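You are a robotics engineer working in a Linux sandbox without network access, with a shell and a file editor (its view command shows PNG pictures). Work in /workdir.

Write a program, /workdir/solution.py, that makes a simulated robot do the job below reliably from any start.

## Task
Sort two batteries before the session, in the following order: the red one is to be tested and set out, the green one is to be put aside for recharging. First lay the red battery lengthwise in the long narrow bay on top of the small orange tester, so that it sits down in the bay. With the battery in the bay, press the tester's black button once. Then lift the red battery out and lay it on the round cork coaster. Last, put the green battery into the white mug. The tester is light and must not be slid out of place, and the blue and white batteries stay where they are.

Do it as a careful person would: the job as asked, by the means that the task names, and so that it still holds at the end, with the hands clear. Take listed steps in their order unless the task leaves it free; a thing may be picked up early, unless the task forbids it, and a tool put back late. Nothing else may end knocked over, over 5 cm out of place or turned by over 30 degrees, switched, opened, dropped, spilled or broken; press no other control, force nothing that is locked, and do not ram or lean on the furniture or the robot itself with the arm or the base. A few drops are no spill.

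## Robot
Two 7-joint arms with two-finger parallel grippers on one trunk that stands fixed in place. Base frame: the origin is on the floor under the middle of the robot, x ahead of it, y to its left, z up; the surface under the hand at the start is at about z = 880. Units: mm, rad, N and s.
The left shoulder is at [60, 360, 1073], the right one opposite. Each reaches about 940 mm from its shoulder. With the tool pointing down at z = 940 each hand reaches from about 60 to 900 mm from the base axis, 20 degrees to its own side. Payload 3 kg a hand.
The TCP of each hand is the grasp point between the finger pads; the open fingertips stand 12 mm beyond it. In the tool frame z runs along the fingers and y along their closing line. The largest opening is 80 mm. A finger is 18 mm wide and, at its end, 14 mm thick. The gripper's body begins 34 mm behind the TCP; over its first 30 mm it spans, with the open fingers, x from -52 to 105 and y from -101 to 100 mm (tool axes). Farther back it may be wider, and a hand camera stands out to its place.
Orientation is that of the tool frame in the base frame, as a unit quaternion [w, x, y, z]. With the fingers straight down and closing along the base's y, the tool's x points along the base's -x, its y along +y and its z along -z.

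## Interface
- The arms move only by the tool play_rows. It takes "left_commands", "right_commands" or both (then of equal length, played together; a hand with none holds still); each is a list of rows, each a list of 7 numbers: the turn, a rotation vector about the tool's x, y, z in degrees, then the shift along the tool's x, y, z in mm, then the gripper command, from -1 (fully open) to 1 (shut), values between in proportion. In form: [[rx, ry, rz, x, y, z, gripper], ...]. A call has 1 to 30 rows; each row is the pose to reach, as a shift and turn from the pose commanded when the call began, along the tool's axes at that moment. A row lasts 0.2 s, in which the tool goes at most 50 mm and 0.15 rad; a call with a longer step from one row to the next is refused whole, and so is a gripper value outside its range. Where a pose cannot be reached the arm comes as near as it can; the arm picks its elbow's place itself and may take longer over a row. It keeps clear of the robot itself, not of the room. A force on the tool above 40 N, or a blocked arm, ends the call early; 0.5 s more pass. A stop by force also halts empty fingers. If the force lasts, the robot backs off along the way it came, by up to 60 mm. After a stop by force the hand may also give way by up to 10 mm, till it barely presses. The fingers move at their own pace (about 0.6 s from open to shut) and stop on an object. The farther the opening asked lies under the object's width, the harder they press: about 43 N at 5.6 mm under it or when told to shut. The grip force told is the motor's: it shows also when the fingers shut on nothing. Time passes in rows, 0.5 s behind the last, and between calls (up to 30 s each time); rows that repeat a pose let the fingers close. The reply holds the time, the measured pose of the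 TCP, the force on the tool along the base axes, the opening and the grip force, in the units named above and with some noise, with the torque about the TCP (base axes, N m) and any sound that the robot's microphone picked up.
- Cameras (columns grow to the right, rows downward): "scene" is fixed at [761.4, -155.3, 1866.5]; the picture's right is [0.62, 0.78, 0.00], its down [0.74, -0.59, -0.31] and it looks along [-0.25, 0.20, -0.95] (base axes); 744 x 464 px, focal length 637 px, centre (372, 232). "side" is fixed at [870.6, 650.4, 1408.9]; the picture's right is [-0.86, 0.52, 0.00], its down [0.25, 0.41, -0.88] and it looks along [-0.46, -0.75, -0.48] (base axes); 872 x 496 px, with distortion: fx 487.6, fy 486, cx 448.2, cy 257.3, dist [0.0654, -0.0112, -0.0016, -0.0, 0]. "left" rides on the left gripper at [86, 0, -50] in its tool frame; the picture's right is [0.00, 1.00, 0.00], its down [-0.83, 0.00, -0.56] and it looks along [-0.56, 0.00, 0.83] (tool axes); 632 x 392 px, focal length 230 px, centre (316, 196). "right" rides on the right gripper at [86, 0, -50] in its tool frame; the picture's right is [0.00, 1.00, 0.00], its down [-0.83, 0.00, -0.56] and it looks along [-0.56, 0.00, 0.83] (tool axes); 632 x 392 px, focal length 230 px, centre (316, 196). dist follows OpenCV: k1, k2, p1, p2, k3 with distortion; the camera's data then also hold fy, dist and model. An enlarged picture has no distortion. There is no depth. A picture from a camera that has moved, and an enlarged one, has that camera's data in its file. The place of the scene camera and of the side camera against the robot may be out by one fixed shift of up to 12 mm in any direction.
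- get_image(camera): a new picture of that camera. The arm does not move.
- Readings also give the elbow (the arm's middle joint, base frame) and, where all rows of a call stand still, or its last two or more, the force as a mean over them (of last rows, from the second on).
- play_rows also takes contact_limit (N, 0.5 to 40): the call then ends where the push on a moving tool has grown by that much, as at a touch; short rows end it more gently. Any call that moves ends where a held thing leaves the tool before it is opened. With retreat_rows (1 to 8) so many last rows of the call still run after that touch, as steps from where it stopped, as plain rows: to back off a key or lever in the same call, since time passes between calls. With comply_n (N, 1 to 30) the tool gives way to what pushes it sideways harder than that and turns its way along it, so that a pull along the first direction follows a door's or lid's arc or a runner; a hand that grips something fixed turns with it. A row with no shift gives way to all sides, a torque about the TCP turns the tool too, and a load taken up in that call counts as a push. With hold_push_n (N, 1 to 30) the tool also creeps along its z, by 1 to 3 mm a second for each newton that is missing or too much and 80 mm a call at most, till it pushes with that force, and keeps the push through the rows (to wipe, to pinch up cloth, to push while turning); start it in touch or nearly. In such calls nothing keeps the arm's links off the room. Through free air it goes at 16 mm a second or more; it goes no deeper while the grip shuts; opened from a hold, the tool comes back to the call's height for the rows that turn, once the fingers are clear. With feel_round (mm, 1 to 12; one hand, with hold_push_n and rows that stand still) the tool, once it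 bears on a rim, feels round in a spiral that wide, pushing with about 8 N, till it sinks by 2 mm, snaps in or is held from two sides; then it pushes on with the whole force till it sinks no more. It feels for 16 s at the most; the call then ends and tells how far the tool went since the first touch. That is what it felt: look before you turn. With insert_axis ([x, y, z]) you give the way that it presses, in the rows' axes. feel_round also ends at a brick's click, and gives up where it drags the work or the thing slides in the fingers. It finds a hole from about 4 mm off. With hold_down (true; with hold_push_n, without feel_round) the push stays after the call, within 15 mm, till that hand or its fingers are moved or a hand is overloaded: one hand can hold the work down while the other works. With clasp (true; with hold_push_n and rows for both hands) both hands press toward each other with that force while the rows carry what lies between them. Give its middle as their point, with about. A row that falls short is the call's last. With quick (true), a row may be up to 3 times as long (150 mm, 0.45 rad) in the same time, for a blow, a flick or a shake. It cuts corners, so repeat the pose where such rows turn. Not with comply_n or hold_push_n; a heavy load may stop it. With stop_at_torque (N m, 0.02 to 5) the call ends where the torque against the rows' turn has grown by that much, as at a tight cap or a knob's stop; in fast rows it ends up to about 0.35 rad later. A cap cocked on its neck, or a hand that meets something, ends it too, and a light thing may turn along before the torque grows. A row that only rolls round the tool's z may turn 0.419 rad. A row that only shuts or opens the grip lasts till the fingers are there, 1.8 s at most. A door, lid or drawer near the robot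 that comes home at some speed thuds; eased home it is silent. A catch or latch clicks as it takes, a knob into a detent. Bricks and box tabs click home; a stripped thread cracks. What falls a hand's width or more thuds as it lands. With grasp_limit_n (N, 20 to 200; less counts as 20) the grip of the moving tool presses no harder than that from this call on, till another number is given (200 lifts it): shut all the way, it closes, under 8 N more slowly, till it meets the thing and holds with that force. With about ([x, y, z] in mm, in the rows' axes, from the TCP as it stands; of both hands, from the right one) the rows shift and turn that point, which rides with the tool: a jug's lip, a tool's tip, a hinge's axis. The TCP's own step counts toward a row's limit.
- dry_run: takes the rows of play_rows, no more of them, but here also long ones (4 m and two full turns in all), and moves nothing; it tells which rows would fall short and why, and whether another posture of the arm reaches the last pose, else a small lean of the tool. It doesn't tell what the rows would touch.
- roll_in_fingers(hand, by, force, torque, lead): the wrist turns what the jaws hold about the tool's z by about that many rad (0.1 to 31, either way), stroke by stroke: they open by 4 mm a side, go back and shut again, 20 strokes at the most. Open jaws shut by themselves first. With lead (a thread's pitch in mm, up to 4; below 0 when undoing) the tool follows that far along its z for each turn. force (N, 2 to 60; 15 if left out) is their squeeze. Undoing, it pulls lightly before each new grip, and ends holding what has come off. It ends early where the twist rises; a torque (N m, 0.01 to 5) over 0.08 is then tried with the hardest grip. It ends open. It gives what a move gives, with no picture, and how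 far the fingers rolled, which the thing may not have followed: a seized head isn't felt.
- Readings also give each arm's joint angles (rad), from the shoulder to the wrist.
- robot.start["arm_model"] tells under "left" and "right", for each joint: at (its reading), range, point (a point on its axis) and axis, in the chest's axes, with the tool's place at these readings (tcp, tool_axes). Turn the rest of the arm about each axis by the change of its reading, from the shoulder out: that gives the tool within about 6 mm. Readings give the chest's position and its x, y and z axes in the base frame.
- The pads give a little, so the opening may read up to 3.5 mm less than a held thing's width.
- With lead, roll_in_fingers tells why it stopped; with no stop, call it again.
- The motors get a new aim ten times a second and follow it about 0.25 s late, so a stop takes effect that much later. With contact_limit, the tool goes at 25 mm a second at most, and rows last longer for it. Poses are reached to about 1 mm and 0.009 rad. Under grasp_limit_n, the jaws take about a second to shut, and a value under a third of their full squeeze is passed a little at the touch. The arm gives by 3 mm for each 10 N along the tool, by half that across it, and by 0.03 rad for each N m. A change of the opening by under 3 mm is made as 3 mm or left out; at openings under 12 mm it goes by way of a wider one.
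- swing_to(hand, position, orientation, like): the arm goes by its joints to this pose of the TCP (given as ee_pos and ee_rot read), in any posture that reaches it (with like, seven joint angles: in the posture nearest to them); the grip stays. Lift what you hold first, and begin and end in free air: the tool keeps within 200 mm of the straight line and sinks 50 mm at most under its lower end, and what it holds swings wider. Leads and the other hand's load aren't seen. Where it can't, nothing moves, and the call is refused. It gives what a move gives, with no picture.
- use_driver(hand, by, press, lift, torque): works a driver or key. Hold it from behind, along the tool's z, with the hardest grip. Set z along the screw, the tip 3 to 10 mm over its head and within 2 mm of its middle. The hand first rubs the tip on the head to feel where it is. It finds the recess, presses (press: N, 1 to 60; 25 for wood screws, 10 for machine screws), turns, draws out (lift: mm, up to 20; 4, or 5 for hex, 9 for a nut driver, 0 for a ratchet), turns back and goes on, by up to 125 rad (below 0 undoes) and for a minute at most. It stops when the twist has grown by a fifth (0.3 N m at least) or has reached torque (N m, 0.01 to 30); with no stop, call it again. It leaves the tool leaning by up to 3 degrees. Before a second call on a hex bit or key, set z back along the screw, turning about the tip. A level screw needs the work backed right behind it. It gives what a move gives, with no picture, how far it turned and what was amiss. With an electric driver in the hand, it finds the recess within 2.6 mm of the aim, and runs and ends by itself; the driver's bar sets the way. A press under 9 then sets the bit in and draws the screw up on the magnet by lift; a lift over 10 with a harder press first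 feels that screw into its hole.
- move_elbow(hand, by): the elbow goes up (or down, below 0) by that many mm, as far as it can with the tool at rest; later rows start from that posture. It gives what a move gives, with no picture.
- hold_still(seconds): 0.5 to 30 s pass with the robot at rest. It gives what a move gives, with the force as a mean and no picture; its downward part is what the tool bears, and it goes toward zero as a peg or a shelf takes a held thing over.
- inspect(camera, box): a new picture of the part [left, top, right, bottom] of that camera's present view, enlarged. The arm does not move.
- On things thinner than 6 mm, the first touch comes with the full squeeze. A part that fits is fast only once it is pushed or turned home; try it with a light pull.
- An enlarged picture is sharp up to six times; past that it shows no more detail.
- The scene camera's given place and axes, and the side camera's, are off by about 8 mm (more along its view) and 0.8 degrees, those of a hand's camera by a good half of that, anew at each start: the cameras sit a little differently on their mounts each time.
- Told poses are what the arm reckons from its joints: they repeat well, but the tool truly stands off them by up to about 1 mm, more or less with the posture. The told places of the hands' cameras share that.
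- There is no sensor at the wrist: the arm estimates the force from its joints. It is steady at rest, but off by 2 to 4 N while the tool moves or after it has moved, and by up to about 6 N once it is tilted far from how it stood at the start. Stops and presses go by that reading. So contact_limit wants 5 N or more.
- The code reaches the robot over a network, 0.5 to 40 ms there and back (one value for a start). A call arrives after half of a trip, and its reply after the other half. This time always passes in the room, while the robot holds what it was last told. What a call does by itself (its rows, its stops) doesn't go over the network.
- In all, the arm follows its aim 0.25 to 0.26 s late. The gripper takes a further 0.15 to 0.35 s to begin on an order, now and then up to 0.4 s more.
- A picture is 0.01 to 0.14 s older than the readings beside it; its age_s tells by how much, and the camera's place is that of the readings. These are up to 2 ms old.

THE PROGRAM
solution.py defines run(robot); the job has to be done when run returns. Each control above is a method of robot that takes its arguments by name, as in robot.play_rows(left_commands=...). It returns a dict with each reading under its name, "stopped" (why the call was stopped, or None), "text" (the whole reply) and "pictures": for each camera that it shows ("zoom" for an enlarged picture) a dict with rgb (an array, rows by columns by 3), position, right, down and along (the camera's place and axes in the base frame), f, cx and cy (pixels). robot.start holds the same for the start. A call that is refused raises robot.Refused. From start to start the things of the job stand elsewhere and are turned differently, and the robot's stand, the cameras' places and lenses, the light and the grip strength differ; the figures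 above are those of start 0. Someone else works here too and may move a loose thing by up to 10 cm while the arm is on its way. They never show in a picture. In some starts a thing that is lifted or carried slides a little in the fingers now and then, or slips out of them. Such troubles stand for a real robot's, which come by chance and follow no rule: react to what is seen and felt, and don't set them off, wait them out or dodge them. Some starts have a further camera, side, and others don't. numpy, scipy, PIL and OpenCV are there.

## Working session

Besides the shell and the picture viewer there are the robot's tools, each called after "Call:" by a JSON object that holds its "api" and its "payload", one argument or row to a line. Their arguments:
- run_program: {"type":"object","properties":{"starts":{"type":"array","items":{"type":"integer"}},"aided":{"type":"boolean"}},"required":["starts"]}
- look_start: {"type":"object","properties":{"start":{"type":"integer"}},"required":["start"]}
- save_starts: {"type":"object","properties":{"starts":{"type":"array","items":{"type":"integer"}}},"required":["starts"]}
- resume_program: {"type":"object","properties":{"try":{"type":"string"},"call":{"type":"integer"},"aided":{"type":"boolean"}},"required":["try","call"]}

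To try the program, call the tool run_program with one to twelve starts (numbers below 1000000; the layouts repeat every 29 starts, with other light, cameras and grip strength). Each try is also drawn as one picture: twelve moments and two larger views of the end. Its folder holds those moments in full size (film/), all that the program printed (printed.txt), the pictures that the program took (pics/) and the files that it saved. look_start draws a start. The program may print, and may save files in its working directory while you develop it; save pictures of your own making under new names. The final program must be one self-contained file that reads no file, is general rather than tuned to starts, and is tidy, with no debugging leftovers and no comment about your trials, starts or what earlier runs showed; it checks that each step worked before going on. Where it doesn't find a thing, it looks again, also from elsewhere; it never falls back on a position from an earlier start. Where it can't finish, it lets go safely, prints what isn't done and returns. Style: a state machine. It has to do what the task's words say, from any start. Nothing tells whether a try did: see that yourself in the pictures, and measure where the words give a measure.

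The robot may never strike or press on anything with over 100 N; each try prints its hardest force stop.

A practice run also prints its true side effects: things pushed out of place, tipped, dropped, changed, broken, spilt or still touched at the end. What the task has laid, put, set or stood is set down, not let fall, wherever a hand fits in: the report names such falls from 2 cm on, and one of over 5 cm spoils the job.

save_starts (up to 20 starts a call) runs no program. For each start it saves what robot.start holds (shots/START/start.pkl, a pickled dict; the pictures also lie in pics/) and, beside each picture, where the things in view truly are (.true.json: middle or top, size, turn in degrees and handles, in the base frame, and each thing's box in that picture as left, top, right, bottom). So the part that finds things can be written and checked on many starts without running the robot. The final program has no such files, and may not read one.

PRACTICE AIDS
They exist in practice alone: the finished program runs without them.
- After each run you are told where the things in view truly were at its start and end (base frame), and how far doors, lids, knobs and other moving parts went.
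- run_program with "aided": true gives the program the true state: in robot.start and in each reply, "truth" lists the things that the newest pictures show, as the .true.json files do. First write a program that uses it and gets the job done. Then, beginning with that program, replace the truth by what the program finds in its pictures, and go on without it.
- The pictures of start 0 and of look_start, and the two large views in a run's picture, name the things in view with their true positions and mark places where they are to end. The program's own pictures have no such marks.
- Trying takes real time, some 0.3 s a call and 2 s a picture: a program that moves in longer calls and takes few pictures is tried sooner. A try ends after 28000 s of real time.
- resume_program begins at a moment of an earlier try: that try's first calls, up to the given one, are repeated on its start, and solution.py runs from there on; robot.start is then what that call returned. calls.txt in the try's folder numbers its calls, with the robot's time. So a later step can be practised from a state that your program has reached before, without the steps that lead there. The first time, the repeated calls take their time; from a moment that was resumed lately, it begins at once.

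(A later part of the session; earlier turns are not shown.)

View /workdir/dev/m.png

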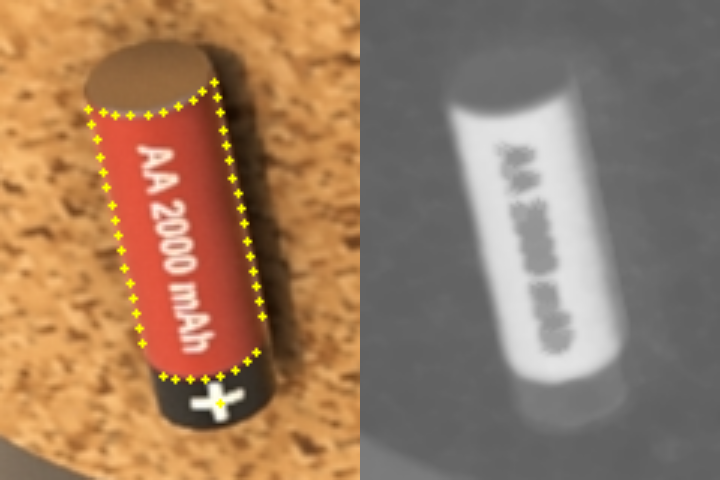

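```bash
cd /workdir && cat build.sh && wc -l src/*.py && cat src/00_head.py src/05_const.py src/10_core.py src/20_fingers.py src/30_coarse.py
```

```text
#!/bin/bash
cd /workdir; cat src/*.py > solution.py; [ "$1" = dev ] && cat dev/trace.py >> solution.py; python -m py_compile solution.py && wc -l solution.py; rm -rf __pycache__
   15 src/00_head.py
   17 src/05_const.py
  138 src/10_core.py
   46 src/20_fingers.py
   85 src/30_coarse.py
  157 src/40_fine.py
  258 src/50_hand.py
  108 src/60_table.py
  132 src/70_plan.py
  349 src/80_job.py
 1305 total
"""Tests the red battery, lays it on the coaster, and puts the green battery into the mug."""

from collections import Counter
from contextlib import suppress
from dataclasses import astuple, dataclass, replace
from itertools import combinations, product

import cv2
import numpy as np
from scipy.optimize import least_squares
from scipy.spatial.transform import Rotation

EX, EY, EZ = np.eye(3)




# ---------------------------------------------------------------- the things (mm)

TABLE = 880.0                          # first guess of the top; measured at the tester
RADIUS, LENGTH = 7.0, 50.0             # battery
SLEEVE = (-24.3, 15.2)                 # its coloured part, from the middle towards the plus end
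TESTER = np.array([37.5, 50.0, 24.0])  # half sides and height; its frame is on top, x towards "+"
BAY = np.array([0.0, 30.0, -8.0])      # middle of the bay's floor in that frame
BUTTON = np.array([-16.0, -16.0, 4.0])
COASTER_RADIUS, COASTER_HEIGHT = 50.0, 6.0
MUG_OUTER, MUG_INNER, MUG_HEIGHT, MUG_FLOOR = 40.1, 35.8, 95.0, 7.0
HEIGHT = {"red": RADIUS, "green": RADIUS, "tester": TESTER[2], "coaster": COASTER_HEIGHT, "mug": MUG_HEIGHT}
SPAN = {"red": 42, "green": 42, "tester": 72, "coaster": 68, "mug": 90}  # half of what a close look takes in
ROOM = {"red": 70, "green": 70, "tester": 110, "coaster": 100, "mug": 170}  # kept when laying aside
# log(R/G) and log(G/B), less those of the table
TINT = {"red": (0.58, 0.05), "green": (-0.54, 0.27), "tester": (0.40, 0.42), "coaster": (0.18, 0.33)}
# ---------------------------------------------------------------- geometry

def turn(vector):
    return Rotation.from_rotvec(vector).as_matrix()


def spin(angle):
    return turn([0.0, 0.0, angle])


def unit(vector):
    return vector / np.linalg.norm(vector)


def heading(yaw, pitch=0.0):
    return np.array([np.cos(yaw) * np.cos(pitch), np.sin(yaw) * np.cos(pitch), np.sin(pitch)])


def wrap(angle):
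    return (angle + np.pi) % (2 * np.pi) - np.pi


class View:
    """A picture and the pinhole camera that took it (axes: rows right, down, along)."""

    def __init__(self, rgb, position, axes, f, centre):
        self.rgb, self.position, self.axes, self.f, self.centre = rgb, position, axes, f, centre
        self.hidden = []  # convex outlines (pixels) of what stands in the way

    @classmethod
    def of(cls, picture):
        axes = np.array([picture["right"], picture["down"], picture["along"]], float)
        return cls(np.asarray(picture["rgb"], np.float32), np.array(picture["position"], float),
                   axes, picture["f"], np.array([picture["cx"], picture["cy"]]) - 0.5)

    def posed(self, position, axes):
        return View(self.rgb, position, axes, self.f, self.centre)

    def shifted(self, change):
        """The same picture from a camera moved and turned along its own axes."""
        return self.posed(self.position + change[:3] @ self.axes, turn(change[3:]).T @ self.axes)

    def project(self, points):
        local = (points - self.position) @ self.axes.T
        return self.centre + self.f * local[..., :2] / np.maximum(local[..., 2:], 1e-3)

    def inside(self, pixels, margin=0):
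        height, width = self.rgb.shape[:2]
        return np.all((pixels >= margin) & (pixels <= [width - 1 - margin, height - 1 - margin]), -1)

    def hide(self, corners):
        self.hidden.append(cv2.convexHull(np.clip(self.project(corners), -1e4, 1e4).astype(np.int32)))

    def shows(self, pixels):
        free = np.ones(self.rgb.shape[:2], np.float32)
        for outline in self.hidden:
            cv2.fillConvexPoly(free, outline, 0)
        return self.inside(pixels, 4) & (sample(free, pixels) > 0.5).reshape(pixels.shape[:-1])

    def scale(self, point):
        """Pixels to the millimetre at this point."""
        return self.f / max((point - self.position) @ self.axes[2], 1.0)


def sample(image, pixels):
    pixels = np.clip(pixels, -1e4, 1e4).astype(np.float32)
    return cv2.remap(image, pixels[..., 0], pixels[..., 1], cv2.INTER_LINEAR,
                     borderMode=cv2.BORDER_REPLICATE)


def line_edge(start, end, count, inner):
    """Points along a straight edge, each with its tangent and the way to its brighter side."""
    start, end = np.array(start, float), np.array(end, float)
    points = start + np.linspace(0, 1, count)[:, None] * (end - start)
    return np.stack([points, np.tile(unit(end - start), (count, 1)), np.tile(inner, (count, 1))], 1)


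def ring_edge(centre, radius, angles, sign, first=EX, second=EY):
    """As line_edge for a circle; sign is 1 where the outside is brighter."""
    cos, sin = np.cos(angles)[:, None], np.sin(angles)[:, None]
    out = cos * first + sin * second
    return np.stack([centre + radius * out, cos * second - sin * first, sign * out], 1)


def placed(edges, rotation, shift):
    edges = edges @ rotation.T
    edges[:, 0] += shift
    return edges


def find_edges(view, image, edges, reach, least):
    """Seeks each model edge across its course; gives pixels, normals and which were found."""
    pixels = view.project(edges[:, 0])
    along = view.project(edges[:, 0] + 0.1 * edges[:, 1]) - pixels
    normals = along[:, ::-1] * [1, -1] / (np.linalg.norm(along, axis=1, keepdims=True) + 1e-9)
    bright = view.project(edges[:, 0] + 0.1 * edges[:, 2]) - pixels
    normals *= np.where((normals * bright).sum(1, keepdims=True) < 0, -1, 1)
    steps = np.arange(-np.ceil(reach) - 3, np.ceil(reach) + 4)
    profile = sample(image, pixels[:, None] + steps[None, :, None] * normals[:, None])
    rise = profile[:, 4:] - profile[:, :-4]
    best = 1 + np.argmax(rise[:, 1:-1] * (1 - 0.3 * (steps[3:-3] / steps[-1]) ** 2), 1)
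    before, top, after = (rise[np.arange(len(best)), best + k] for k in (-1, 0, 1))
    offset = steps[2:-2][best] + np.clip(
        0.5 * (after - before) / np.maximum(2 * top - before - after, 1e-9), -0.5, 0.5)
    found = (top > least) & (top >= np.maximum(before, after)) & view.shows(pixels)
    return pixels + offset[:, None] * normals, normals, found


def fit_edges(model, guess, spread, reaches, prior=None, slack=1.8):
    """Fits parameters so that model edges lie on picture edges.

    model(parameters) lists (view, image, edges, least step); spread is how far each parameter
    may be expected off the prior, reaches how far to seek in each round (pixels). Gives the
    parameters and, for each edge point, 1 if it agrees within slack, 0 if not, nan if out of sight.
    """
    guess, spread = np.array(guess, float), np.array(spread, float)
    prior = guess.copy() if prior is None else np.array(prior, float)

    def misses(parameters):
        pixels = np.concatenate([view.project(edges[:, 0]) for view, _, edges, _ in model(parameters)])
        return ((pixels - seen) * normals).sum(1)

    def cost(step):
        off = misses(prior + step * spread)[found]
        return np.concatenate([np.sign(off) * soft * np.sqrt(np.log1p((off / soft) ** 2)), step])

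    for reach in reaches:
        seen, normals, found = map(np.concatenate, zip(*(
            find_edges(view, image, edges, reach, least) for view, image, edges, least in model(guess))))
        soft = max(0.8, reach / 4)
        guess = prior + spread * least_squares(cost, (guess - prior) / spread + 1e-3, max_nfev=8).x
    sight = np.concatenate([view.shows(view.project(edges[:, 0])) for view, _, edges, _ in model(guess)])
    return guess, np.where(sight, found & (abs(misses(guess)) < slack), np.nan)


def share(agree):
    """The share of the edge points in sight that agree; 0 where hardly any are in sight."""
    return np.nansum(agree) / max(np.isfinite(agree).sum(), 0.35 * len(agree))


# ---------------------------------------------------------------- hand camera against the fingers

# Edges of one finger in the tool frame, y counted from the pad's face: ends, points, brighter side.
FINGER_EDGES = np.concatenate([
    line_edge([9.07, 9.34, 7.5], [9.07, 9.36, -4.0], 10, EY),
    line_edge([7.0, 7.98, -5.9], [-7.5, 8.26, -5.5], 10, EY),
    line_edge([6.7, 1.5, 11.33], [6.7, 8.0, 11.46], 6, EZ),
    line_edge([7.9, 10.3, 10.73], [7.9, 13.0, 10.71], 4, -EZ),
    line_edge([-8.81, 1.5, -5.28], [-8.81, 7.0, -5.42], 6, -EZ),
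    line_edge([9.2, 14.26, 7.5], [9.2, 14.33, -4.0], 10, -EY),
    line_edge([9.81, 15.88, -6.9], [9.81, 23.62, -19.0], 12, -EY),
    line_edge([-9.04, 8.92, -7.5], [-9.04, 14.18, -17.4], 10, EY)])


def finger_edges(opening):
    one = placed(FINGER_EDGES, np.eye(3), [0, opening / 2, 0])
    return np.concatenate([one, one * [1, -1, 1]])


def contrast(view, image, edges, moves, step):
    """For each move of the edges, the mean capped rise of the image across them."""
    points = edges[:, 0] + moves[:, None]
    bright, dark = (sample(image, view.project(points + side * step * edges[:, 2])) for side in (1, -1))
    return np.minimum(bright - dark, 0.6).mean(1)


def fit_mount(views, openings):
    """How the camera truly sits on the hand, from views of the fingers posed in the tool frame.

    Gives the change for View.shifted and the share of finger edges that bear it out.
    """
    images = [np.log(cv2.GaussianBlur(view.rgb[..., 2], (0, 0), 0.8) + 12) for view in views]
    shapes = [finger_edges(opening) for opening in openings]
    axis = np.arange(-16, 16.1, 1.25)
    shifts = np.stack(np.meshgrid(axis, axis, axis), -1).reshape(-1, 3)
    score = sum(contrast(view, cv2.GaussianBlur(image, (0, 0), 2), edges[::2], -shifts @ view.axes, 1.3)
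                for view, image, edges in zip(views, images, shapes))

    def model(change):
        return [(view.shifted(change), image, edges, 0.12) for view, image, edges in zip(views, images, shapes)]

    change, agree = fit_edges(model, [*shifts[np.argmax(score)], 0, 0, 0], [5] * 3 + [0.006] * 3,
                              [9, 6, 4, 3], prior=np.zeros(6))
    return change, share(agree)


# ---------------------------------------------------------------- rough search in a view from above

CELL = 2.0


def blurred(image, sigma):
    return cv2.GaussianBlur(image, (0, 0), sigma)


def colours(rgb):
    """Two log colour ratios and the log brightness."""
    red, green, blue = np.moveaxis(np.log(rgb + 8), -1, 0)
    return np.stack([red - green, green - blue, (red + green + blue) / 3], -1)


def flattened(view, middle, half):
    """The picture laid on the level plane through middle: grid points, colours, what is in sight."""
    x, y = np.meshgrid(*(np.arange(-side, side + 1, CELL) for side in half), indexing="ij")
    points = middle + np.stack([x, y, 0 * x], -1)
    pixels = view.project(points)
    smooth = blurred(view.rgb, np.clip(0.3 * CELL * view.scale(middle), 0.3, 4))
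    return points, colours(sample(smooth, pixels)), view.shows(pixels)


def likeness(colour, tint):
    """1 where the colour, taken against the table's, has this tint, down to 0."""
    tint = np.array(tint) / np.dot(tint, tint)
    along, across = colour[..., :2] @ tint, colour[..., :2] @ [tint[1], -tint[0]]
    return np.clip((along - 1.5 * abs(across) - 0.1) / 0.45, 0, 1).astype(np.float32)


def stencil(kind, yaw):
    """Weights: positive where the thing shows its tint, negative where that must be missing."""
    reach = {"tester": 76, "coaster": 66}.get(kind, 36)
    x, y = np.meshgrid(*[np.arange(-reach, reach + 1, CELL)] * 2, indexing="ij")
    u, v = x * np.cos(yaw) + y * np.sin(yaw), y * np.cos(yaw) - x * np.sin(yaw)

    def box(half_u, half_v, at_u=0, at_v=0):
        return (abs(u - at_u) <= half_u) & (abs(v - at_v) <= half_v)

    if kind == "tester":
        holes = box(9, 26, 16, -16) | box(7, 12, *BUTTON[:2])
        parts = [(1, box(34, 47) & ~holes & ~box(27, 9, *BAY[:2])), (-0.5, holes),
                 (-0.5, box(50, 62) & ~box(39, 52))]
    elif kind == "coaster":
        out = np.hypot(x, y)
        parts = [(1, out < 47), (-1.5, (out > 53) & (out < 66))]
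    else:
        parts = [(1, box(18, 6)), (-2, box(31, 19) & ~box(23, 11))]
    return sum(weight * part / part.sum() for weight, part in parts).astype(np.float32)


def rim_score(colour, sight):
    """How well each cell is the middle of a bright, untinted ring of the mug's size."""
    light = colour[..., 2]
    plain = np.clip(2 - np.linalg.norm(colour[..., :2], axis=-1) / 0.15, 0, 1) * sight
    grid = np.stack(np.meshgrid(*map(np.arange, light.shape[::-1])), -1)
    score = 0
    for angle in np.linspace(0, 2 * np.pi, 32, endpoint=False):
        inner, rim, outer = (grid + radius / CELL * heading(angle)[:2] for radius in (32, 38, 44))
        rise = sum(np.clip((sample(light, rim) - sample(light, side)) / 0.1, -1, 1) for side in (inner, outer))
        score = score + rise * sample(plain, rim) / 64
    return score


def candidates(view, table_colour, kind, middle, half):
    """The likeliest places of a thing at the height of middle, as (score, place, yaw), best first."""
    points, colour, sight = flattened(view, middle, half)
    colour = colour - table_colour
    if kind == "mug":
        yaws, scores = [0.0], rim_score(colour, sight)[None]
    else:
        yaws = {"tester": np.radians(np.arange(0, 360, 7.5)), "coaster": [0.0]}.get(
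            kind, np.radians(np.arange(0, 180, 7.5)))
        like = likeness(colour, TINT[kind]) * sight
        scores = np.array([cv2.filter2D(like, -1, stencil(kind, yaw), borderType=cv2.BORDER_CONSTANT)
                           for yaw in yaws])
    best, found = scores.max(0), []
    while len(found) < 3 and best.max() > 0.3:
        cell = np.unravel_index(np.argmax(best), best.shape)
        found.append((best[cell], points[cell], yaws[np.argmax(scores[:, cell[0], cell[1]])]))
        best[np.linalg.norm(points - points[cell], axis=-1) < 40] = 0
    return found
```

```bash
cd /workdir && cat src/40_fine.py src/50_hand.py
```

```text
# ---------------------------------------------------------------- exact fits in an enlarged view

@dataclass
class Thing:
    """centre: of a battery's body, else of the top. yaw and pitch point to the plus end."""
    kind: str
    centre: np.ndarray
    yaw: float = 0.0
    pitch: float = 0.0
    quality: float = 0.0
    handles: tuple = ()  # the ways in which a mug's handle may point

    @property
    def axis(self):
        return heading(self.yaw, self.pitch)

    def point(self, local):
        return self.centre + spin(self.yaw) @ local

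    def local(self, points):
        return (points - self.centre) @ spin(self.yaw)

    def at_height(self, height, eye):
        """The thing moved along the line of sight to this height."""
        return replace(self, centre=eye + (self.centre - eye) * (height - eye[2]) / (self.centre[2] - eye[2]))


def reaches(view, point, millimetres):
    return [max(3.0, reach * view.scale(point)) for reach in millimetres]


def sleeve_edges(centre, axis, eye):
    """The outline of a battery's coloured part as seen from the eye: two sides, then two ends."""
    towards = eye - centre - (eye - centre) @ axis * axis
    lean = min(RADIUS / np.linalg.norm(towards), 0.9)
    towards = unit(towards)
    side = np.cross(axis, towards)
    edges = []
    for sign in (1, -1):
        out = lean * towards + sign * np.sqrt(1 - lean ** 2) * side
        start, end = (centre + RADIUS * out + at * axis for at in (SLEEVE[0] + 2, SLEEVE[1] - 2))
        edges.append(line_edge(start, end, 16, -out))
    for at, sign in zip(SLEEVE, (1, -1)):
        arc = ring_edge(centre + at * axis, RADIUS, np.linspace(-0.9, 0.9, 8), 0, towards, side)
        arc[:, 2] = sign * axis
        edges.append(arc)
    return np.concatenate(edges)


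def sleeve_image(view, kind, point):
    """Bright on the battery's colour, dark on grey, orange and cork; its lettering is closed up."""
    colour = colours(blurred(view.rgb, 1.0))
    size = 2 * int(0.9 * view.scale(point)) + 1
    image = (colour[..., 0] - colour[..., 1]) * (1 if kind == "red" else -1)
    return cv2.morphologyEx(image, cv2.MORPH_CLOSE, cv2.getStructuringElement(cv2.MORPH_ELLIPSE, (size, size)))


def fit_sleeve(view, guess, spread, sought=(6, 4, 2, 1, 0.7)):
    image = sleeve_image(view, guess.kind, guess.centre)

    def model(p):
        return [(view, image, sleeve_edges(p[:3], heading(*p[3:]), view.position), 0.08)]

    p, agree = fit_edges(model, [*guess.centre, guess.yaw, guess.pitch], spread,
                         reaches(view, guess.centre, sought), slack=max(1.8, 0.6 * view.scale(guess.centre)))
    return Thing(guess.kind, p[:3], p[3], p[4], min(share(agree[:32]), 0.2 + share(agree[32:])))


def cap_darkness(view, battery):
    """How much darker the place of the black cap is than the sleeve."""
    towards = view.position - battery.centre
    towards = unit(towards - towards @ battery.axis * battery.axis)
    round_it = ring_edge(np.zeros(3), RADIUS, np.linspace(-1, 1, 9), 0, towards, np.cross(battery.axis, towards))
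    cap, sleeve = (np.percentile(colours(sample(view.rgb, view.project(
        battery.centre + round_it[:, 0] + np.linspace(*span, 9)[:, None, None] * battery.axis)))[..., 2], 40)
        for span in ((SLEEVE[1] + 1.5, 22), (SLEEVE[0] + 2, SLEEVE[1] - 2)))
    return sleeve - cap


def fit_battery(view, guess):
    """guess stands at the middle of the coloured part; the black cap tells the plus end."""
    middle = np.mean(SLEEVE)
    one = fit_sleeve(view, replace(guess, centre=guess.centre - middle * guess.axis), [10, 10, 8, 0.3, 0.005])
    other = replace(one, centre=one.centre + 2 * middle * one.axis, yaw=wrap(one.yaw + np.pi), pitch=-one.pitch)
    return max(one, other, key=lambda battery: cap_darkness(view, battery))


# The tester's four screws and its display, in its own frame.
TESTER_EDGES = np.concatenate(
    [ring_edge(np.array([x, y, 0.24]), 2.08, np.linspace(0, 2 * np.pi, 12, endpoint=False), -1)
     for x in (31.33, -31.33) for y in (43.84, -43.84)]
    + [line_edge([6, -41, 0.27], [6, 9, 0.27], 14, EX), line_edge([26, -41, 0.27], [26, 9, 0.27], 14, -EX),
       line_edge([8, -43, 0.27], [24, -43, 0.27], 8, EY), line_edge([8, 11, 0.27], [24, 11, 0.27], 8, -EY)])


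def fit_tester(view, guess):
    red, green, _ = np.moveaxis(blurred(view.rgb, 0.8), -1, 0)
    image = (green - red) / (red + green + 10)

    def model(p):
        return [(view, image, placed(TESTER_EDGES, spin(p[3]), p[:3]), 0.03)]

    p, agree = fit_edges(model, [*guess.centre, guess.yaw], [10, 10, 8, 0.2],
                         reaches(view, guess.centre, (6, 4, 2.5, 1.5, 1)))
    return Thing("tester", p[:3], p[3], quality=share(agree))


def fit_coaster(view, guess):
    colour = colours(blurred(view.rgb, max(1.0, 0.6 * view.scale(guess.centre))))
    image = colour[..., 0] + colour[..., 1]
    ring = ring_edge(np.zeros(3), COASTER_RADIUS, np.linspace(0, 2 * np.pi, 60, endpoint=False), -1)
    ring[ring[:, 0] @ (view.position - guess.centre) > COASTER_RADIUS ** 2, 0, 2] = -COASTER_HEIGHT

    def model(p):
        return [(view, image, placed(ring, np.eye(3), p), 0.06)]

    p, agree = fit_edges(model, guess.centre, [10, 10, 5], reaches(view, guess.centre, (8, 4, 2)),
                         slack=max(1.8, 1.2 * view.scale(guess.centre)))
    return Thing("coaster", p, quality=share(agree))


def handle_ways(view, top):
    """The ways in which the outline of a handle shows best, or in which the mug may hide it."""
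    ring = ring_edge(top, MUG_OUTER + 2, np.linspace(0, 2 * np.pi, 24), 0)[:, 0]
    view.hide(np.concatenate([ring, ring - MUG_HEIGHT * EZ]))
    image = colours(blurred(view.rgb, 1.0)) * np.float32([2, 2, 1])
    ways, scores = np.radians(np.arange(0, 360, 7.5)), []
    for way in ways:
        loop = ring_edge(top + 46 * heading(way) - 41 * EZ, 1, np.linspace(-1.3, 1.3, 21), 0,
                         24.5 * heading(way), 29.5 * EZ)
        across = np.cross(loop[:, 1], loop[:, 0] - view.position)
        across = np.stack([across, -across]) / np.linalg.norm(across, axis=1, keepdims=True)
        within, beyond = (view.project(loop[:, 0] + out * across) for out in (5.0, 8.4))
        step = np.linalg.norm(sample(image, within) - sample(image, beyond), axis=-1)
        scores.append((np.minimum(step / 0.075, 2) - 1)[view.shows(within) & view.shows(beyond)].sum())
    return tuple(ways[np.array(scores) > max(scores) - 14])


def fit_mug(view, guess):
    """By the inner edge of its rim, and by the outer edge where no wall shows beyond it."""
    image = colours(blurred(view.rgb, max(1.0, 0.4 * view.scale(guess.centre))))[..., 2]
    angles = np.linspace(0, 2 * np.pi, 60, endpoint=False)
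    outer = ring_edge(-0.5 * EZ, MUG_OUTER, angles, -1)
    rim = np.concatenate([ring_edge(-0.5 * EZ, MUG_INNER, angles, 1),
                          outer[outer[:, 0] @ (view.position - guess.centre) < MUG_OUTER ** 2]])

    def model(p):
        return [(view, image, placed(rim, np.eye(3), p), 0.04)]

    p, agree = fit_edges(model, guess.centre, [10, 10, 5], reaches(view, guess.centre, (4, 2.5, 1.5, 1.5)),
                         slack=max(1.8, 0.8 * view.scale(guess.centre)))
    return Thing("mug", p, quality=share(agree), handles=handle_ways(view, p))


FIT = {"red": fit_battery, "green": fit_battery, "tester": fit_tester, "coaster": fit_coaster, "mug": fit_mug}


# ---------------------------------------------------------------- cameras and hands

DOWN = np.diag([-1.0, 1.0, -1.0])
TIP = 12.4            # fingertips beyond the TCP
TOUCH = 6.0           # N
HELD_WIDTH = {"end": LENGTH - 1, "side": 2 * RADIUS - 1}


class Setback(Exception):
    """A step did not work out."""


@dataclass
class Pose:
    """The fingers point down, turned by yaw, then tilted about their closing line."""
    position: np.ndarray
    yaw: float = 0.0
    tilt: float = 0.0

    @property
    def rotation(self):
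        return spin(self.yaw) @ DOWN @ turn(self.tilt * EY)

    def point(self, local):
        return self.position + local @ self.rotation.T

    def bringing(self, local, point):
        """The pose, turned like this one, that brings a point of the tool to the given one."""
        return replace(self, position=point - self.rotation @ local)

    def raised(self, by):
        return replace(self, position=self.position + by * EZ)

    def at_height(self, height):
        return self.raised(height - self.position[2])

    def towards(self, goal, part):
        return Pose(*(mine + part * (its - mine) for mine, its in zip(astuple(self), astuple(goal))))

    def gap(self, other):
        """The level distance and the turn between two poses."""
        return (np.linalg.norm((other.position - self.position)[:2]),
                np.hypot(wrap(other.yaw - self.yaw), other.tilt - self.tilt))


def block(low, high, spacing):
    """Points on the faces of a box."""
    sides = [np.linspace(a, b, int((b - a) / spacing) + 2) for a, b in zip(low, high)]
    points = np.stack(np.meshgrid(*sides), -1).reshape(-1, 3)
    return points[((points == low) | (points == high)).any(1)]


FINGER_PARTS = [block([-9, 0, -6], [9, 14.3, TIP], 5), block([-10, 8, -34], [10, 26, -12], 8)]
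HAND_BODY = np.concatenate([block([-33, -102, -105], [33, 102, -34], 11),
                            block([-53, -42, -105], [106, 42, -34], 11),
                            block([-62, -62, -190], [62, 62, -105], 20)])


def finger_parts(opening):
    return [(part + opening / 2 * EY) * [1, side, 1] for side in (1, -1) for part in FINGER_PARTS]


class Camera:
    """A camera that stands fixed."""

    def __init__(self, robot, name):
        self.robot, self.name = robot, name
        self.first = View.of(robot.start["pictures"][name])
        _, colour, sight = flattened(self.first, np.array([720, 0, TABLE]), (170, 600))
        self.table_colour = np.median(colour[sight], 0)

    def corrected(self, view):
        return view

    def outlook(self):
        """The camera as it stands now, with an old picture."""
        return self.first

    def picture(self):
        return self.corrected(View.of(self.robot.get_image(camera=self.name)["pictures"][self.name]))

    def enlarge(self, points):
        """An enlarged picture, as it is told, of the part of the view that holds the points."""
        pixels = self.outlook().project(points)
        size = np.array(self.first.rgb.shape[1::-1])
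        low, high = np.clip(pixels.min(0), 0, size), np.clip(pixels.max(0), 0, size)
        half = size * np.clip(((high - low) / size).max(), 1 / 6, 1) / 2
        middle = np.clip((low + high) / 2, half, size - half)
        box = [int(round(edge)) for edge in (*(middle - half), *(middle + half))]
        return View.of(self.robot.inspect(camera=self.name, box=box)["pictures"]["zoom"])

    def close_up(self, point, span):
        ring = ring_edge(point, span, np.linspace(0, 2 * np.pi, 12), 0)[:, 0]
        return self.corrected(self.enlarge(ring))


class Hand(Camera):
    """An arm with its gripper and the camera on it."""

    def __init__(self, robot, name):
        super().__init__(robot, name)
        self.side = 1 if name == "left" else -1
        self.shoulder = np.array([60.0, self.side * 360.0, 1073.0])
        self.rest = Pose(np.array([480.0, self.side * 420.0, 1230.0]))
        self.reply = robot.start
        self.opening = 80.0
        self.mount = ((self.first.position - self.position) @ self.rotation, self.first.axes @ self.rotation)
        self.change = np.zeros(6)
        self.load = None  # the battery between the fingers, in the tool frame
        self.grip = None  # "end" or "side"

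    def reading(self, name):
        return np.array(self.reply[f"{self.name}_{name}"], float)

    @property
    def position(self):
        return self.reading("ee_pos")

    @property
    def rotation(self):
        return Rotation.from_quat(np.roll(self.reading("ee_rot"), -1)).as_matrix()

    @property
    def pose(self):
        axes = self.rotation
        return self.unwound(Pose(self.position, np.arctan2(-axes[0, 1], axes[1, 1]),
                                 np.arctan2(axes[2, 0], -axes[2, 2])))

    def twist(self, pose):
        """About how far the last joint stands from the middle of its range."""
        out = pose.position - self.shoulder
        return wrap(pose.yaw - np.arctan2(out[1], out[0]) + self.side * np.pi / 4)

    def unwound(self, pose):
        """The pose with its yaw counted so that a turn to it stays within the last joint's range."""
        twist = self.twist(pose)
        return replace(pose, yaw=wrap(pose.yaw - twist) + twist)

    def strain(self, pose):
        """0 for an easy pose, growing near the arm's limits, infinite beyond them."""
        along = pose.rotation[:, 2]
        wrist = pose.position - 207 * along - self.shoulder
        stretch = np.linalg.norm(wrist - 88 * unit(wrist - wrist @ along * along))
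        twist = abs(self.twist(pose))
        if stretch > 714 or twist > 2.7:
            return np.inf
        return max(0, stretch - 680) / 10 + max(0, twist - 2.2) * 4

    def corrected(self, view):
        view = view.shifted(self.change)
        parts = finger_parts(float(self.reading("width")) - 1)
        if self.load:
            parts.append(self.load.centre + block([-8, -8, -8], [8, 8, 8], 16)
                         + np.array([-19, 19])[:, None, None] * self.load.axis)
        for part in parts:
            view.hide(self.position + part.reshape(-1, 3) @ self.rotation.T)
        return view

    def outlook(self):
        place, axes = self.mount
        return self.first.posed(self.position + self.rotation @ place, axes @ self.rotation.T).shifted(self.change)

    def between_fingers(self, low, high):
        """An enlarged picture of a box of the tool frame, with the camera posed in that frame."""
        return self.enlarge(self.position + block(low, high, 200) @ self.rotation.T).posed(*self.mount)

    def calibrate(self):
        views, openings = [], []
        for opening in (14, 80):
            self.open_to(opening)
            views.append(self.between_fingers([-18, -opening / 2 - 36, -22], [18, opening / 2 + 36, 24]))
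            openings.append(float(self.reading("width")))
        change, quality = fit_mount(views, openings)
        if quality < 0.55:
            raise Setback(f"the {self.name} camera does not make out its fingers")
        self.change = change

    def check_load(self):
        """Measures how the battery sits between the fingers now."""
        view = self.between_fingers(self.load.centre - [32, 34, 12], self.load.centre + [32, 34, 12])
        spread = [2, 0.1, 2, 0.01, 0.01] if self.grip == "end" else [3, 0.1, 2, 0.01, 0.15]
        load = fit_sleeve(view.shifted(self.change), self.load, spread, (8, 5, 3, 1.5, 0.7))
        if load.quality < 0.5:
            raise Setback(f"the {load.kind} battery sits askew in the fingers")
        self.load = load

    def play(self, poses, **options):
        """Goes through the poses, a row each; tells whether the call was stopped."""
        axes, grip = self.rotation, 1 - self.opening / 40
        rows = [[*np.degrees(Rotation.from_matrix(axes.T @ rotation).as_rotvec()), *(shift @ axes), grip]
                for shift, rotation in poses]
        self.reply = self.robot.play_rows(**{f"{self.name}_commands": np.array(rows).tolist()}, **options)
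        if self.load and abs(self.reading("width") - HELD_WIDTH[self.grip]) > 4:
            kind, self.load = self.load.kind, None
            raise Setback(f"the {kind} battery slipped from the fingers")
        return bool(self.reply["stopped"])

    def open_to(self, opening):
        self.opening = float(opening)
        self.play([(np.zeros(3), self.rotation)] * 4)

    def shift(self, way, step, **options):
        """A straight move from the pose last commanded; tells whether it was stopped."""
        count = int(np.clip(np.ceil(np.linalg.norm(way) / step), 1, 29))
        parts = [*np.arange(1, count + 1) / count, 1]
        return self.play([(part * way, self.rotation) for part in parts], **options)

    def go(self, goal):
        """Moves through free air, easing in and out, more slowly with a load."""
        goal, pace = self.unwound(goal), 22.0 if self.load else 42.0

        def rows_to(end):
            start = self.pose
            swing = np.hypot(end.yaw - start.yaw, end.tilt - start.tilt)
            return np.pi / 2 * max(np.linalg.norm(end.position - start.position) / pace, swing / 0.12)

        for legs in range(int(rows_to(goal) / 26) + 1, 0, -1):
            start = self.pose
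            end = start.towards(goal, 1 / legs)
            parts = (1 - np.cos(np.linspace(0, np.pi, min(int(rows_to(end)) + 3, 30))[1:])) / 2
            poses = [start.towards(end, part) for part in (*parts, 1)]
            if self.play([(pose.position - start.position, pose.rotation) for pose in poses]):
                raise Setback(f"the {self.name} arm was stopped: {self.reply['stopped']}")
        if np.linalg.norm(self.position - goal.position) > 8 or self.pose.gap(goal)[1] > 0.06:
            raise Setback(f"the {self.name} arm falls short")

    def align(self, goal):
        """Takes out what is left of the level error, at the present height."""
        for _ in range(3):
            distance, swing = self.pose.gap(goal)
            if distance > 0.45 or swing > 0.012:
                self.go(goal.at_height(self.position[2]))

    def lower(self, height):
        """Feels its way straight down and tells whether it got there; a stop counts once it repeats."""
        stop = np.inf
        while self.position[2] > height + 1.5 and self.shift(
                (height - self.position[2]) * EZ, 4.0, contact_limit=TOUCH):
            if stop - self.position[2] < 2:
                return self.position[2] < height + 3
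            stop = self.position[2]
        return True

    def touch_down(self, goal):
        """Comes down gently on what is expected at this pose; tells how much higher it was met."""
        height = goal.position[2]
        if self.lower(height + 8):
            self.align(goal)
            self.shift((height - 7 - self.position[2]) * EZ, 1.2, contact_limit=TOUCH)
        return self.position[2] - height

    def let_go(self, room):
        """Opens by so much and draws the fingers up from the battery."""
        self.load = None
        self.open_to(self.reading("width") + room)
        self.shift(35 * EZ, 7.0)
```

```bash
cd /workdir && cat src/60_table.py src/70_plan.py
```

```text
# ---------------------------------------------------------------- what stands where

SEARCH_MIDDLE, SEARCH_HALF = np.array([640.0, 0.0]), (280, 760)
MARGINS = ((16, 0.0), (9, 1.0), (5, 2.5), (2.5, 5.0))  # room beside the hand, and the cost of so little


class Table:
    """The things as they were last seen."""

    def __init__(self):
        self.height = TABLE
        self.things = {}

    def support(self, point):
        """The height on which a battery at this place lies."""
        tester, coaster, mug = (self.things.get(kind) for kind in ("tester", "coaster", "mug"))
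        if tester and np.all(abs(tester.local(point)[:2]) < TESTER[:2]):
            in_bay = np.all(abs(tester.local(point) - BAY)[:2] < [8, 6])
            return tester.centre[2] + in_bay * BAY[2]
        for thing, radius, height in ((coaster, COASTER_RADIUS, COASTER_HEIGHT), (mug, MUG_INNER, MUG_FLOOR)):
            if thing and level_distance(point, thing.centre) < radius:
                return self.height + height
        return self.height

    def grounded(self, thing, eye):
        """The thing at the height that its place calls for; None if its size in the picture denies it."""
        if thing.kind == "tester":
            options = [thing]
        elif thing.kind in ("coaster", "mug"):
            options = [thing.at_height(self.height + HEIGHT[thing.kind], eye)]
        else:
            levels = self.height + RADIUS + np.array([0, COASTER_HEIGHT, TESTER[2] + BAY[2], TESTER[2]])
            options = [thing.at_height(level, eye) for level in levels]
            options = [option for option in options
                       if abs(self.support(option.centre) + RADIUS - option.centre[2]) < 3] or options
        best = min(options, key=lambda option: abs(option.centre[2] - thing.centre[2]))
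        return best if abs(best.centre[2] - thing.centre[2]) < 6 + 0.06 * (eye[2] - best.centre[2]) else None

    def skyline(self, points, margin, without):
        """The height of whatever known stands within the margin of each point."""
        heights = np.full(len(points), self.height)

        def stands(distance, top):
            np.maximum(heights, np.where(distance < margin, top, 0), out=heights)

        def box(local, half):
            return np.linalg.norm(np.maximum(abs(local[:, :2]) - half, 0), axis=1)

        for kind, thing in self.things.items():
            local, top = thing.local(points), thing.centre[2]
            if kind in without:
                continue
            if kind == "tester":
                stands(box(local, TESTER[:2]), top)
                stands(box(local - BUTTON, [7.5, 13]), top + 2 * BUTTON[2])
            elif kind == "coaster":
                stands(box(local, 0) - COASTER_RADIUS, top)
            elif kind == "mug":
                stands(box(local, 0) - MUG_OUTER, top)
                for way in thing.handles:
                    stands(box(local @ spin(way) - 58 * EX, [19, 9]), top - 4)
            else:
                stands(box(local, [LENGTH / 2, RADIUS]), top + RADIUS)
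        return heights

    def floor(self, pose, opening, margin, without):
        """The lowest heights of the TCP that the fingers, and the hand's body, allow at this pose."""
        fingers, body = pose.point(np.concatenate(finger_parts(opening))), pose.point(HAND_BODY)
        return [pose.position[2] + (self.skyline(points, room, without) + above - points[:, 2]).max()
                for points, room, above in ((fingers, 0.6 * margin, 0), (body, margin, 8))]

    def sight(self, camera, guess):
        """Takes a close look at the place; gives the thing if it is there, and notes it."""
        kind = guess.kind
        if not camera.outlook().inside(camera.outlook().project(guess.centre), 10):
            return None
        view = camera.close_up(guess.centre, SPAN[kind])
        for _, place, yaw in candidates(view, camera.table_colour, kind, guess.centre, [SPAN[kind] + 20] * 2)[:1]:
            thing = FIT[kind](view, Thing(kind, place, yaw))
            thing = self.grounded(thing, view.position) if thing.quality > 0.6 else None
            if thing:
                self.things[kind] = thing
                return thing
        return None

    def seek(self, camera, kind):
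        """Looks for the thing where it was, then all over what the camera sees."""
        thing = self.sight(camera, self.things[kind]) if kind in self.things else None
        if thing:
            return thing
        middle = np.array([*SEARCH_MIDDLE, self.height + HEIGHT[kind]])
        for _, place, yaw in candidates(camera.picture(), camera.table_colour, kind, middle, SEARCH_HALF):
            thing = self.sight(camera, Thing(kind, place, yaw))
            if thing:
                return thing
        return None

    def seated(self, battery):
        """Whether the battery lies down in the bay."""
        tester = self.things["tester"]
        off = abs(tester.local(battery.centre) - BAY - RADIUS * EZ)
        return np.all(off < [2.6, 2.4, 3]) and abs(np.sin(battery.yaw - tester.yaw)) < 0.07


def level_distance(one, other):
    return np.linalg.norm((one - other)[:2])


# ---------------------------------------------------------------- choosing how to take and where to put

HOVER = 38.0       # over a thing, for the last look at it
DEPTH = 9.0        # of a battery's middle beyond the TCP, in a full grip
MUG_DEPTH = 24.0   # of the fingertips under the rim; deeper, the fingers are too wide
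DETOUR = 14.0      # the cost of laying a battery aside to take it anew
ROUND = np.radians(np.arange(0, 360, 15))
TILTS = (0.0, 0.15, -0.15, 0.3, -0.3, 0.42, -0.42)
# For each grip: the hand's yaw against the battery's, the openings, and the shifts off its middle.
GRIPS = {"end": ((np.pi / 2, -np.pi / 2), (66, 58), (0, 3, -3)),
         "side": ((0.0, np.pi), (32, 22), (0, 6, -6, 16, -16))}


@dataclass
class Plan:
    cost: float
    hand: Hand
    pose: Pose
    opening: float = 0.0
    grip: str = ""
    by_touch: bool = False  # the fingertips have to stand on what the battery lies in


class Planner:
    """Weighs poses by reach, room and the way there; what failed before counts against its like."""

    def __init__(self, table, hands):
        self.table, self.hands = table, hands
        self.failed = []

    def effort(self, hand, pose):
        high = pose.at_height(max(pose.position[2] + HOVER, self.table.height + 80))
        distance, swing = hand.pose.gap(pose)
        cost = max(hand.strain(pose), hand.strain(high)) + 7 * abs(pose.tilt) + distance / 400
        cost += 0.25 * abs(hand.unwound(pose).yaw - hand.pose.yaw) - 2 * (distance < 30 and swing < 0.12)
        for plan in self.failed:
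            distance, swing = plan.pose.gap(pose)
            cost += 3 * (plan.hand is hand and distance < 20 and swing < 0.14)
        return cost

    def cheapest(self, plans, fitted):
        """The best plan, counting the room beside the hand; fitted gives it as the margin allows, or None."""
        options = [(plan.cost + cost, plan, margin) for plan in plans for margin, cost in MARGINS]
        for cost, plan, margin in sorted(options, key=lambda option: option[0]):
            plan = fitted(plan, margin) if cost < np.inf else None
            if plan:
                return replace(plan, cost=cost)
        return None

    def taking(self, battery, goal):
        """How to take the battery so that it can be brought to the goal."""
        plans = []
        for hand, (grip, (turns, openings, shifts)) in product(self.hands, GRIPS.items()):
            for against in turns:
                load = Thing(battery.kind, DEPTH * EZ, np.pi + against)
                onward = self.placing(hand, load, grip, goal, from_here=False)
                for tilt, shift in product(TILTS, shifts):
                    pose = Pose(battery.centre, battery.yaw + against, tilt)
                    pose = pose.bringing(DEPTH * EZ, battery.centre + shift * heading(pose.yaw))
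                    cost = self.effort(hand, pose) + abs(shift) / 3
                    cost += min(onward.cost, DETOUR) if onward and abs(shift) < 10 else DETOUR
                    for opening, by_touch in product(openings, (False, True)[:1 + (grip == "end")]):
                        extra = 1.5 * (opening < openings[0]) + 6 * by_touch
                        plans.append(Plan(cost + extra, hand, pose, opening, grip, by_touch))

        def fitted(plan, margin):
            fingers, body = self.table.floor(plan.pose, plan.opening, margin, [battery.kind])
            height = fingers if plan.by_touch else max(fingers + 2.5, plan.pose.position[2])
            if height < body or height - plan.pose.position[2] > (6.0 if plan.by_touch else 2.6):
                return None
            return replace(plan, pose=plan.pose.at_height(height))

        return self.cheapest(plans, fitted)

    def placing(self, hand, load, grip, goal, from_here=True):
        """How to bring the load to the goal: the tester, the coaster, the mug or a free spot."""
        if {"tester": "end", "mug": "side"}.get(goal.kind, grip) != grip:
            return None
        yaws, costs = ROUND, np.zeros(len(ROUND))
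        local, point = load.centre, goal.centre + RADIUS * EZ
        tilts = TILTS if grip == "end" else [np.clip(-np.arctan(load.axis[2] / load.axis[0]), -0.42, 0.42)]
        if goal.kind == "tester":  # best with the plus end at the bay's mark
            yaws, costs = goal.yaw + load.yaw + np.array([np.pi, 0]), [0, 2]
            point = goal.point(BAY + RADIUS * EZ)
        elif goal.kind == "mug":
            local, point, tilts = np.array([0.4 * load.centre[0], 0, TIP]), goal.centre - MUG_DEPTH * EZ, TILTS[:5]
        plans = []
        for (yaw, cost), tilt in product(zip(yaws, costs), tilts):
            pose = Pose(point, yaw, tilt).bringing(local, point)
            cost += self.effort(hand, pose) if from_here else hand.strain(pose.raised(HOVER)) + 7 * abs(tilt)
            plans.append(Plan(cost, hand, pose, HELD_WIDTH[grip] + 10, grip))

        def fitted(plan, margin):
            fingers, body = self.table.floor(plan.pose, plan.opening, margin, [load.kind])
            height = plan.pose.position[2]
            if goal.kind == "mug":
                return plan if height > body else None
            if fingers > height + (10 if goal.kind == "tester" else 2) or max(height, fingers) < body:
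                return None
            return replace(plan, pose=plan.pose.at_height(max(height, fingers)))

        return self.cheapest(plans, fitted)

    def pressing(self):
        tester = self.table.things["tester"]
        point = tester.point(BUTTON) + TIP * EZ
        poses = [Pose(point, tester.yaw + yaw) for yaw in ROUND[::3]]
        plans = [Plan(self.effort(hand, pose), hand, pose) for hand, pose in product(self.hands, poses)]
        return self.cheapest(plans, lambda plan, margin: plan if max(
            self.table.floor(plan.pose, 0, margin, ["tester"])) < point[2] - 6 else None)

    def looking(self, point, distance):
        """A pose from which a hand's camera looks nearly straight down on the point."""
        plans = []
        for hand, yaw in product(self.hands, ROUND):
            pose = Pose(point, yaw, 0.3).bringing(hand.mount[0], point + distance * (EZ - 0.06 * heading(yaw)))
            plans.append(Plan(self.effort(hand, pose), hand, pose, hand.opening))
        return self.cheapest(plans, lambda plan, margin: plan if max(
            self.table.floor(plan.pose, plan.opening, 3 * margin, [])) < plan.pose.position[2] - 15 else None)

    def free_spots(self, held):
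        """Bare places between the things, which are sure to be on the table, the roomiest first."""
        things = self.table.things
        spots = np.array([one.centre + part * (other.centre - one.centre)
                          for one, other in combinations(things.values(), 2) for part in np.linspace(0, 1, 15)])
        spots[:, 2] = self.table.height
        room = np.min([np.linalg.norm((spots - thing.centre)[:, :2], axis=1) - ROOM[kind]
                       for kind, thing in things.items() if kind != held], 0)
        worth = np.minimum(room, 60) - np.linalg.norm((spots - things[held].centre)[:, :2], axis=1) / 20
        return [Thing("spot", spots[index]) for index in np.argsort(-worth) if room[index] > 0]
```

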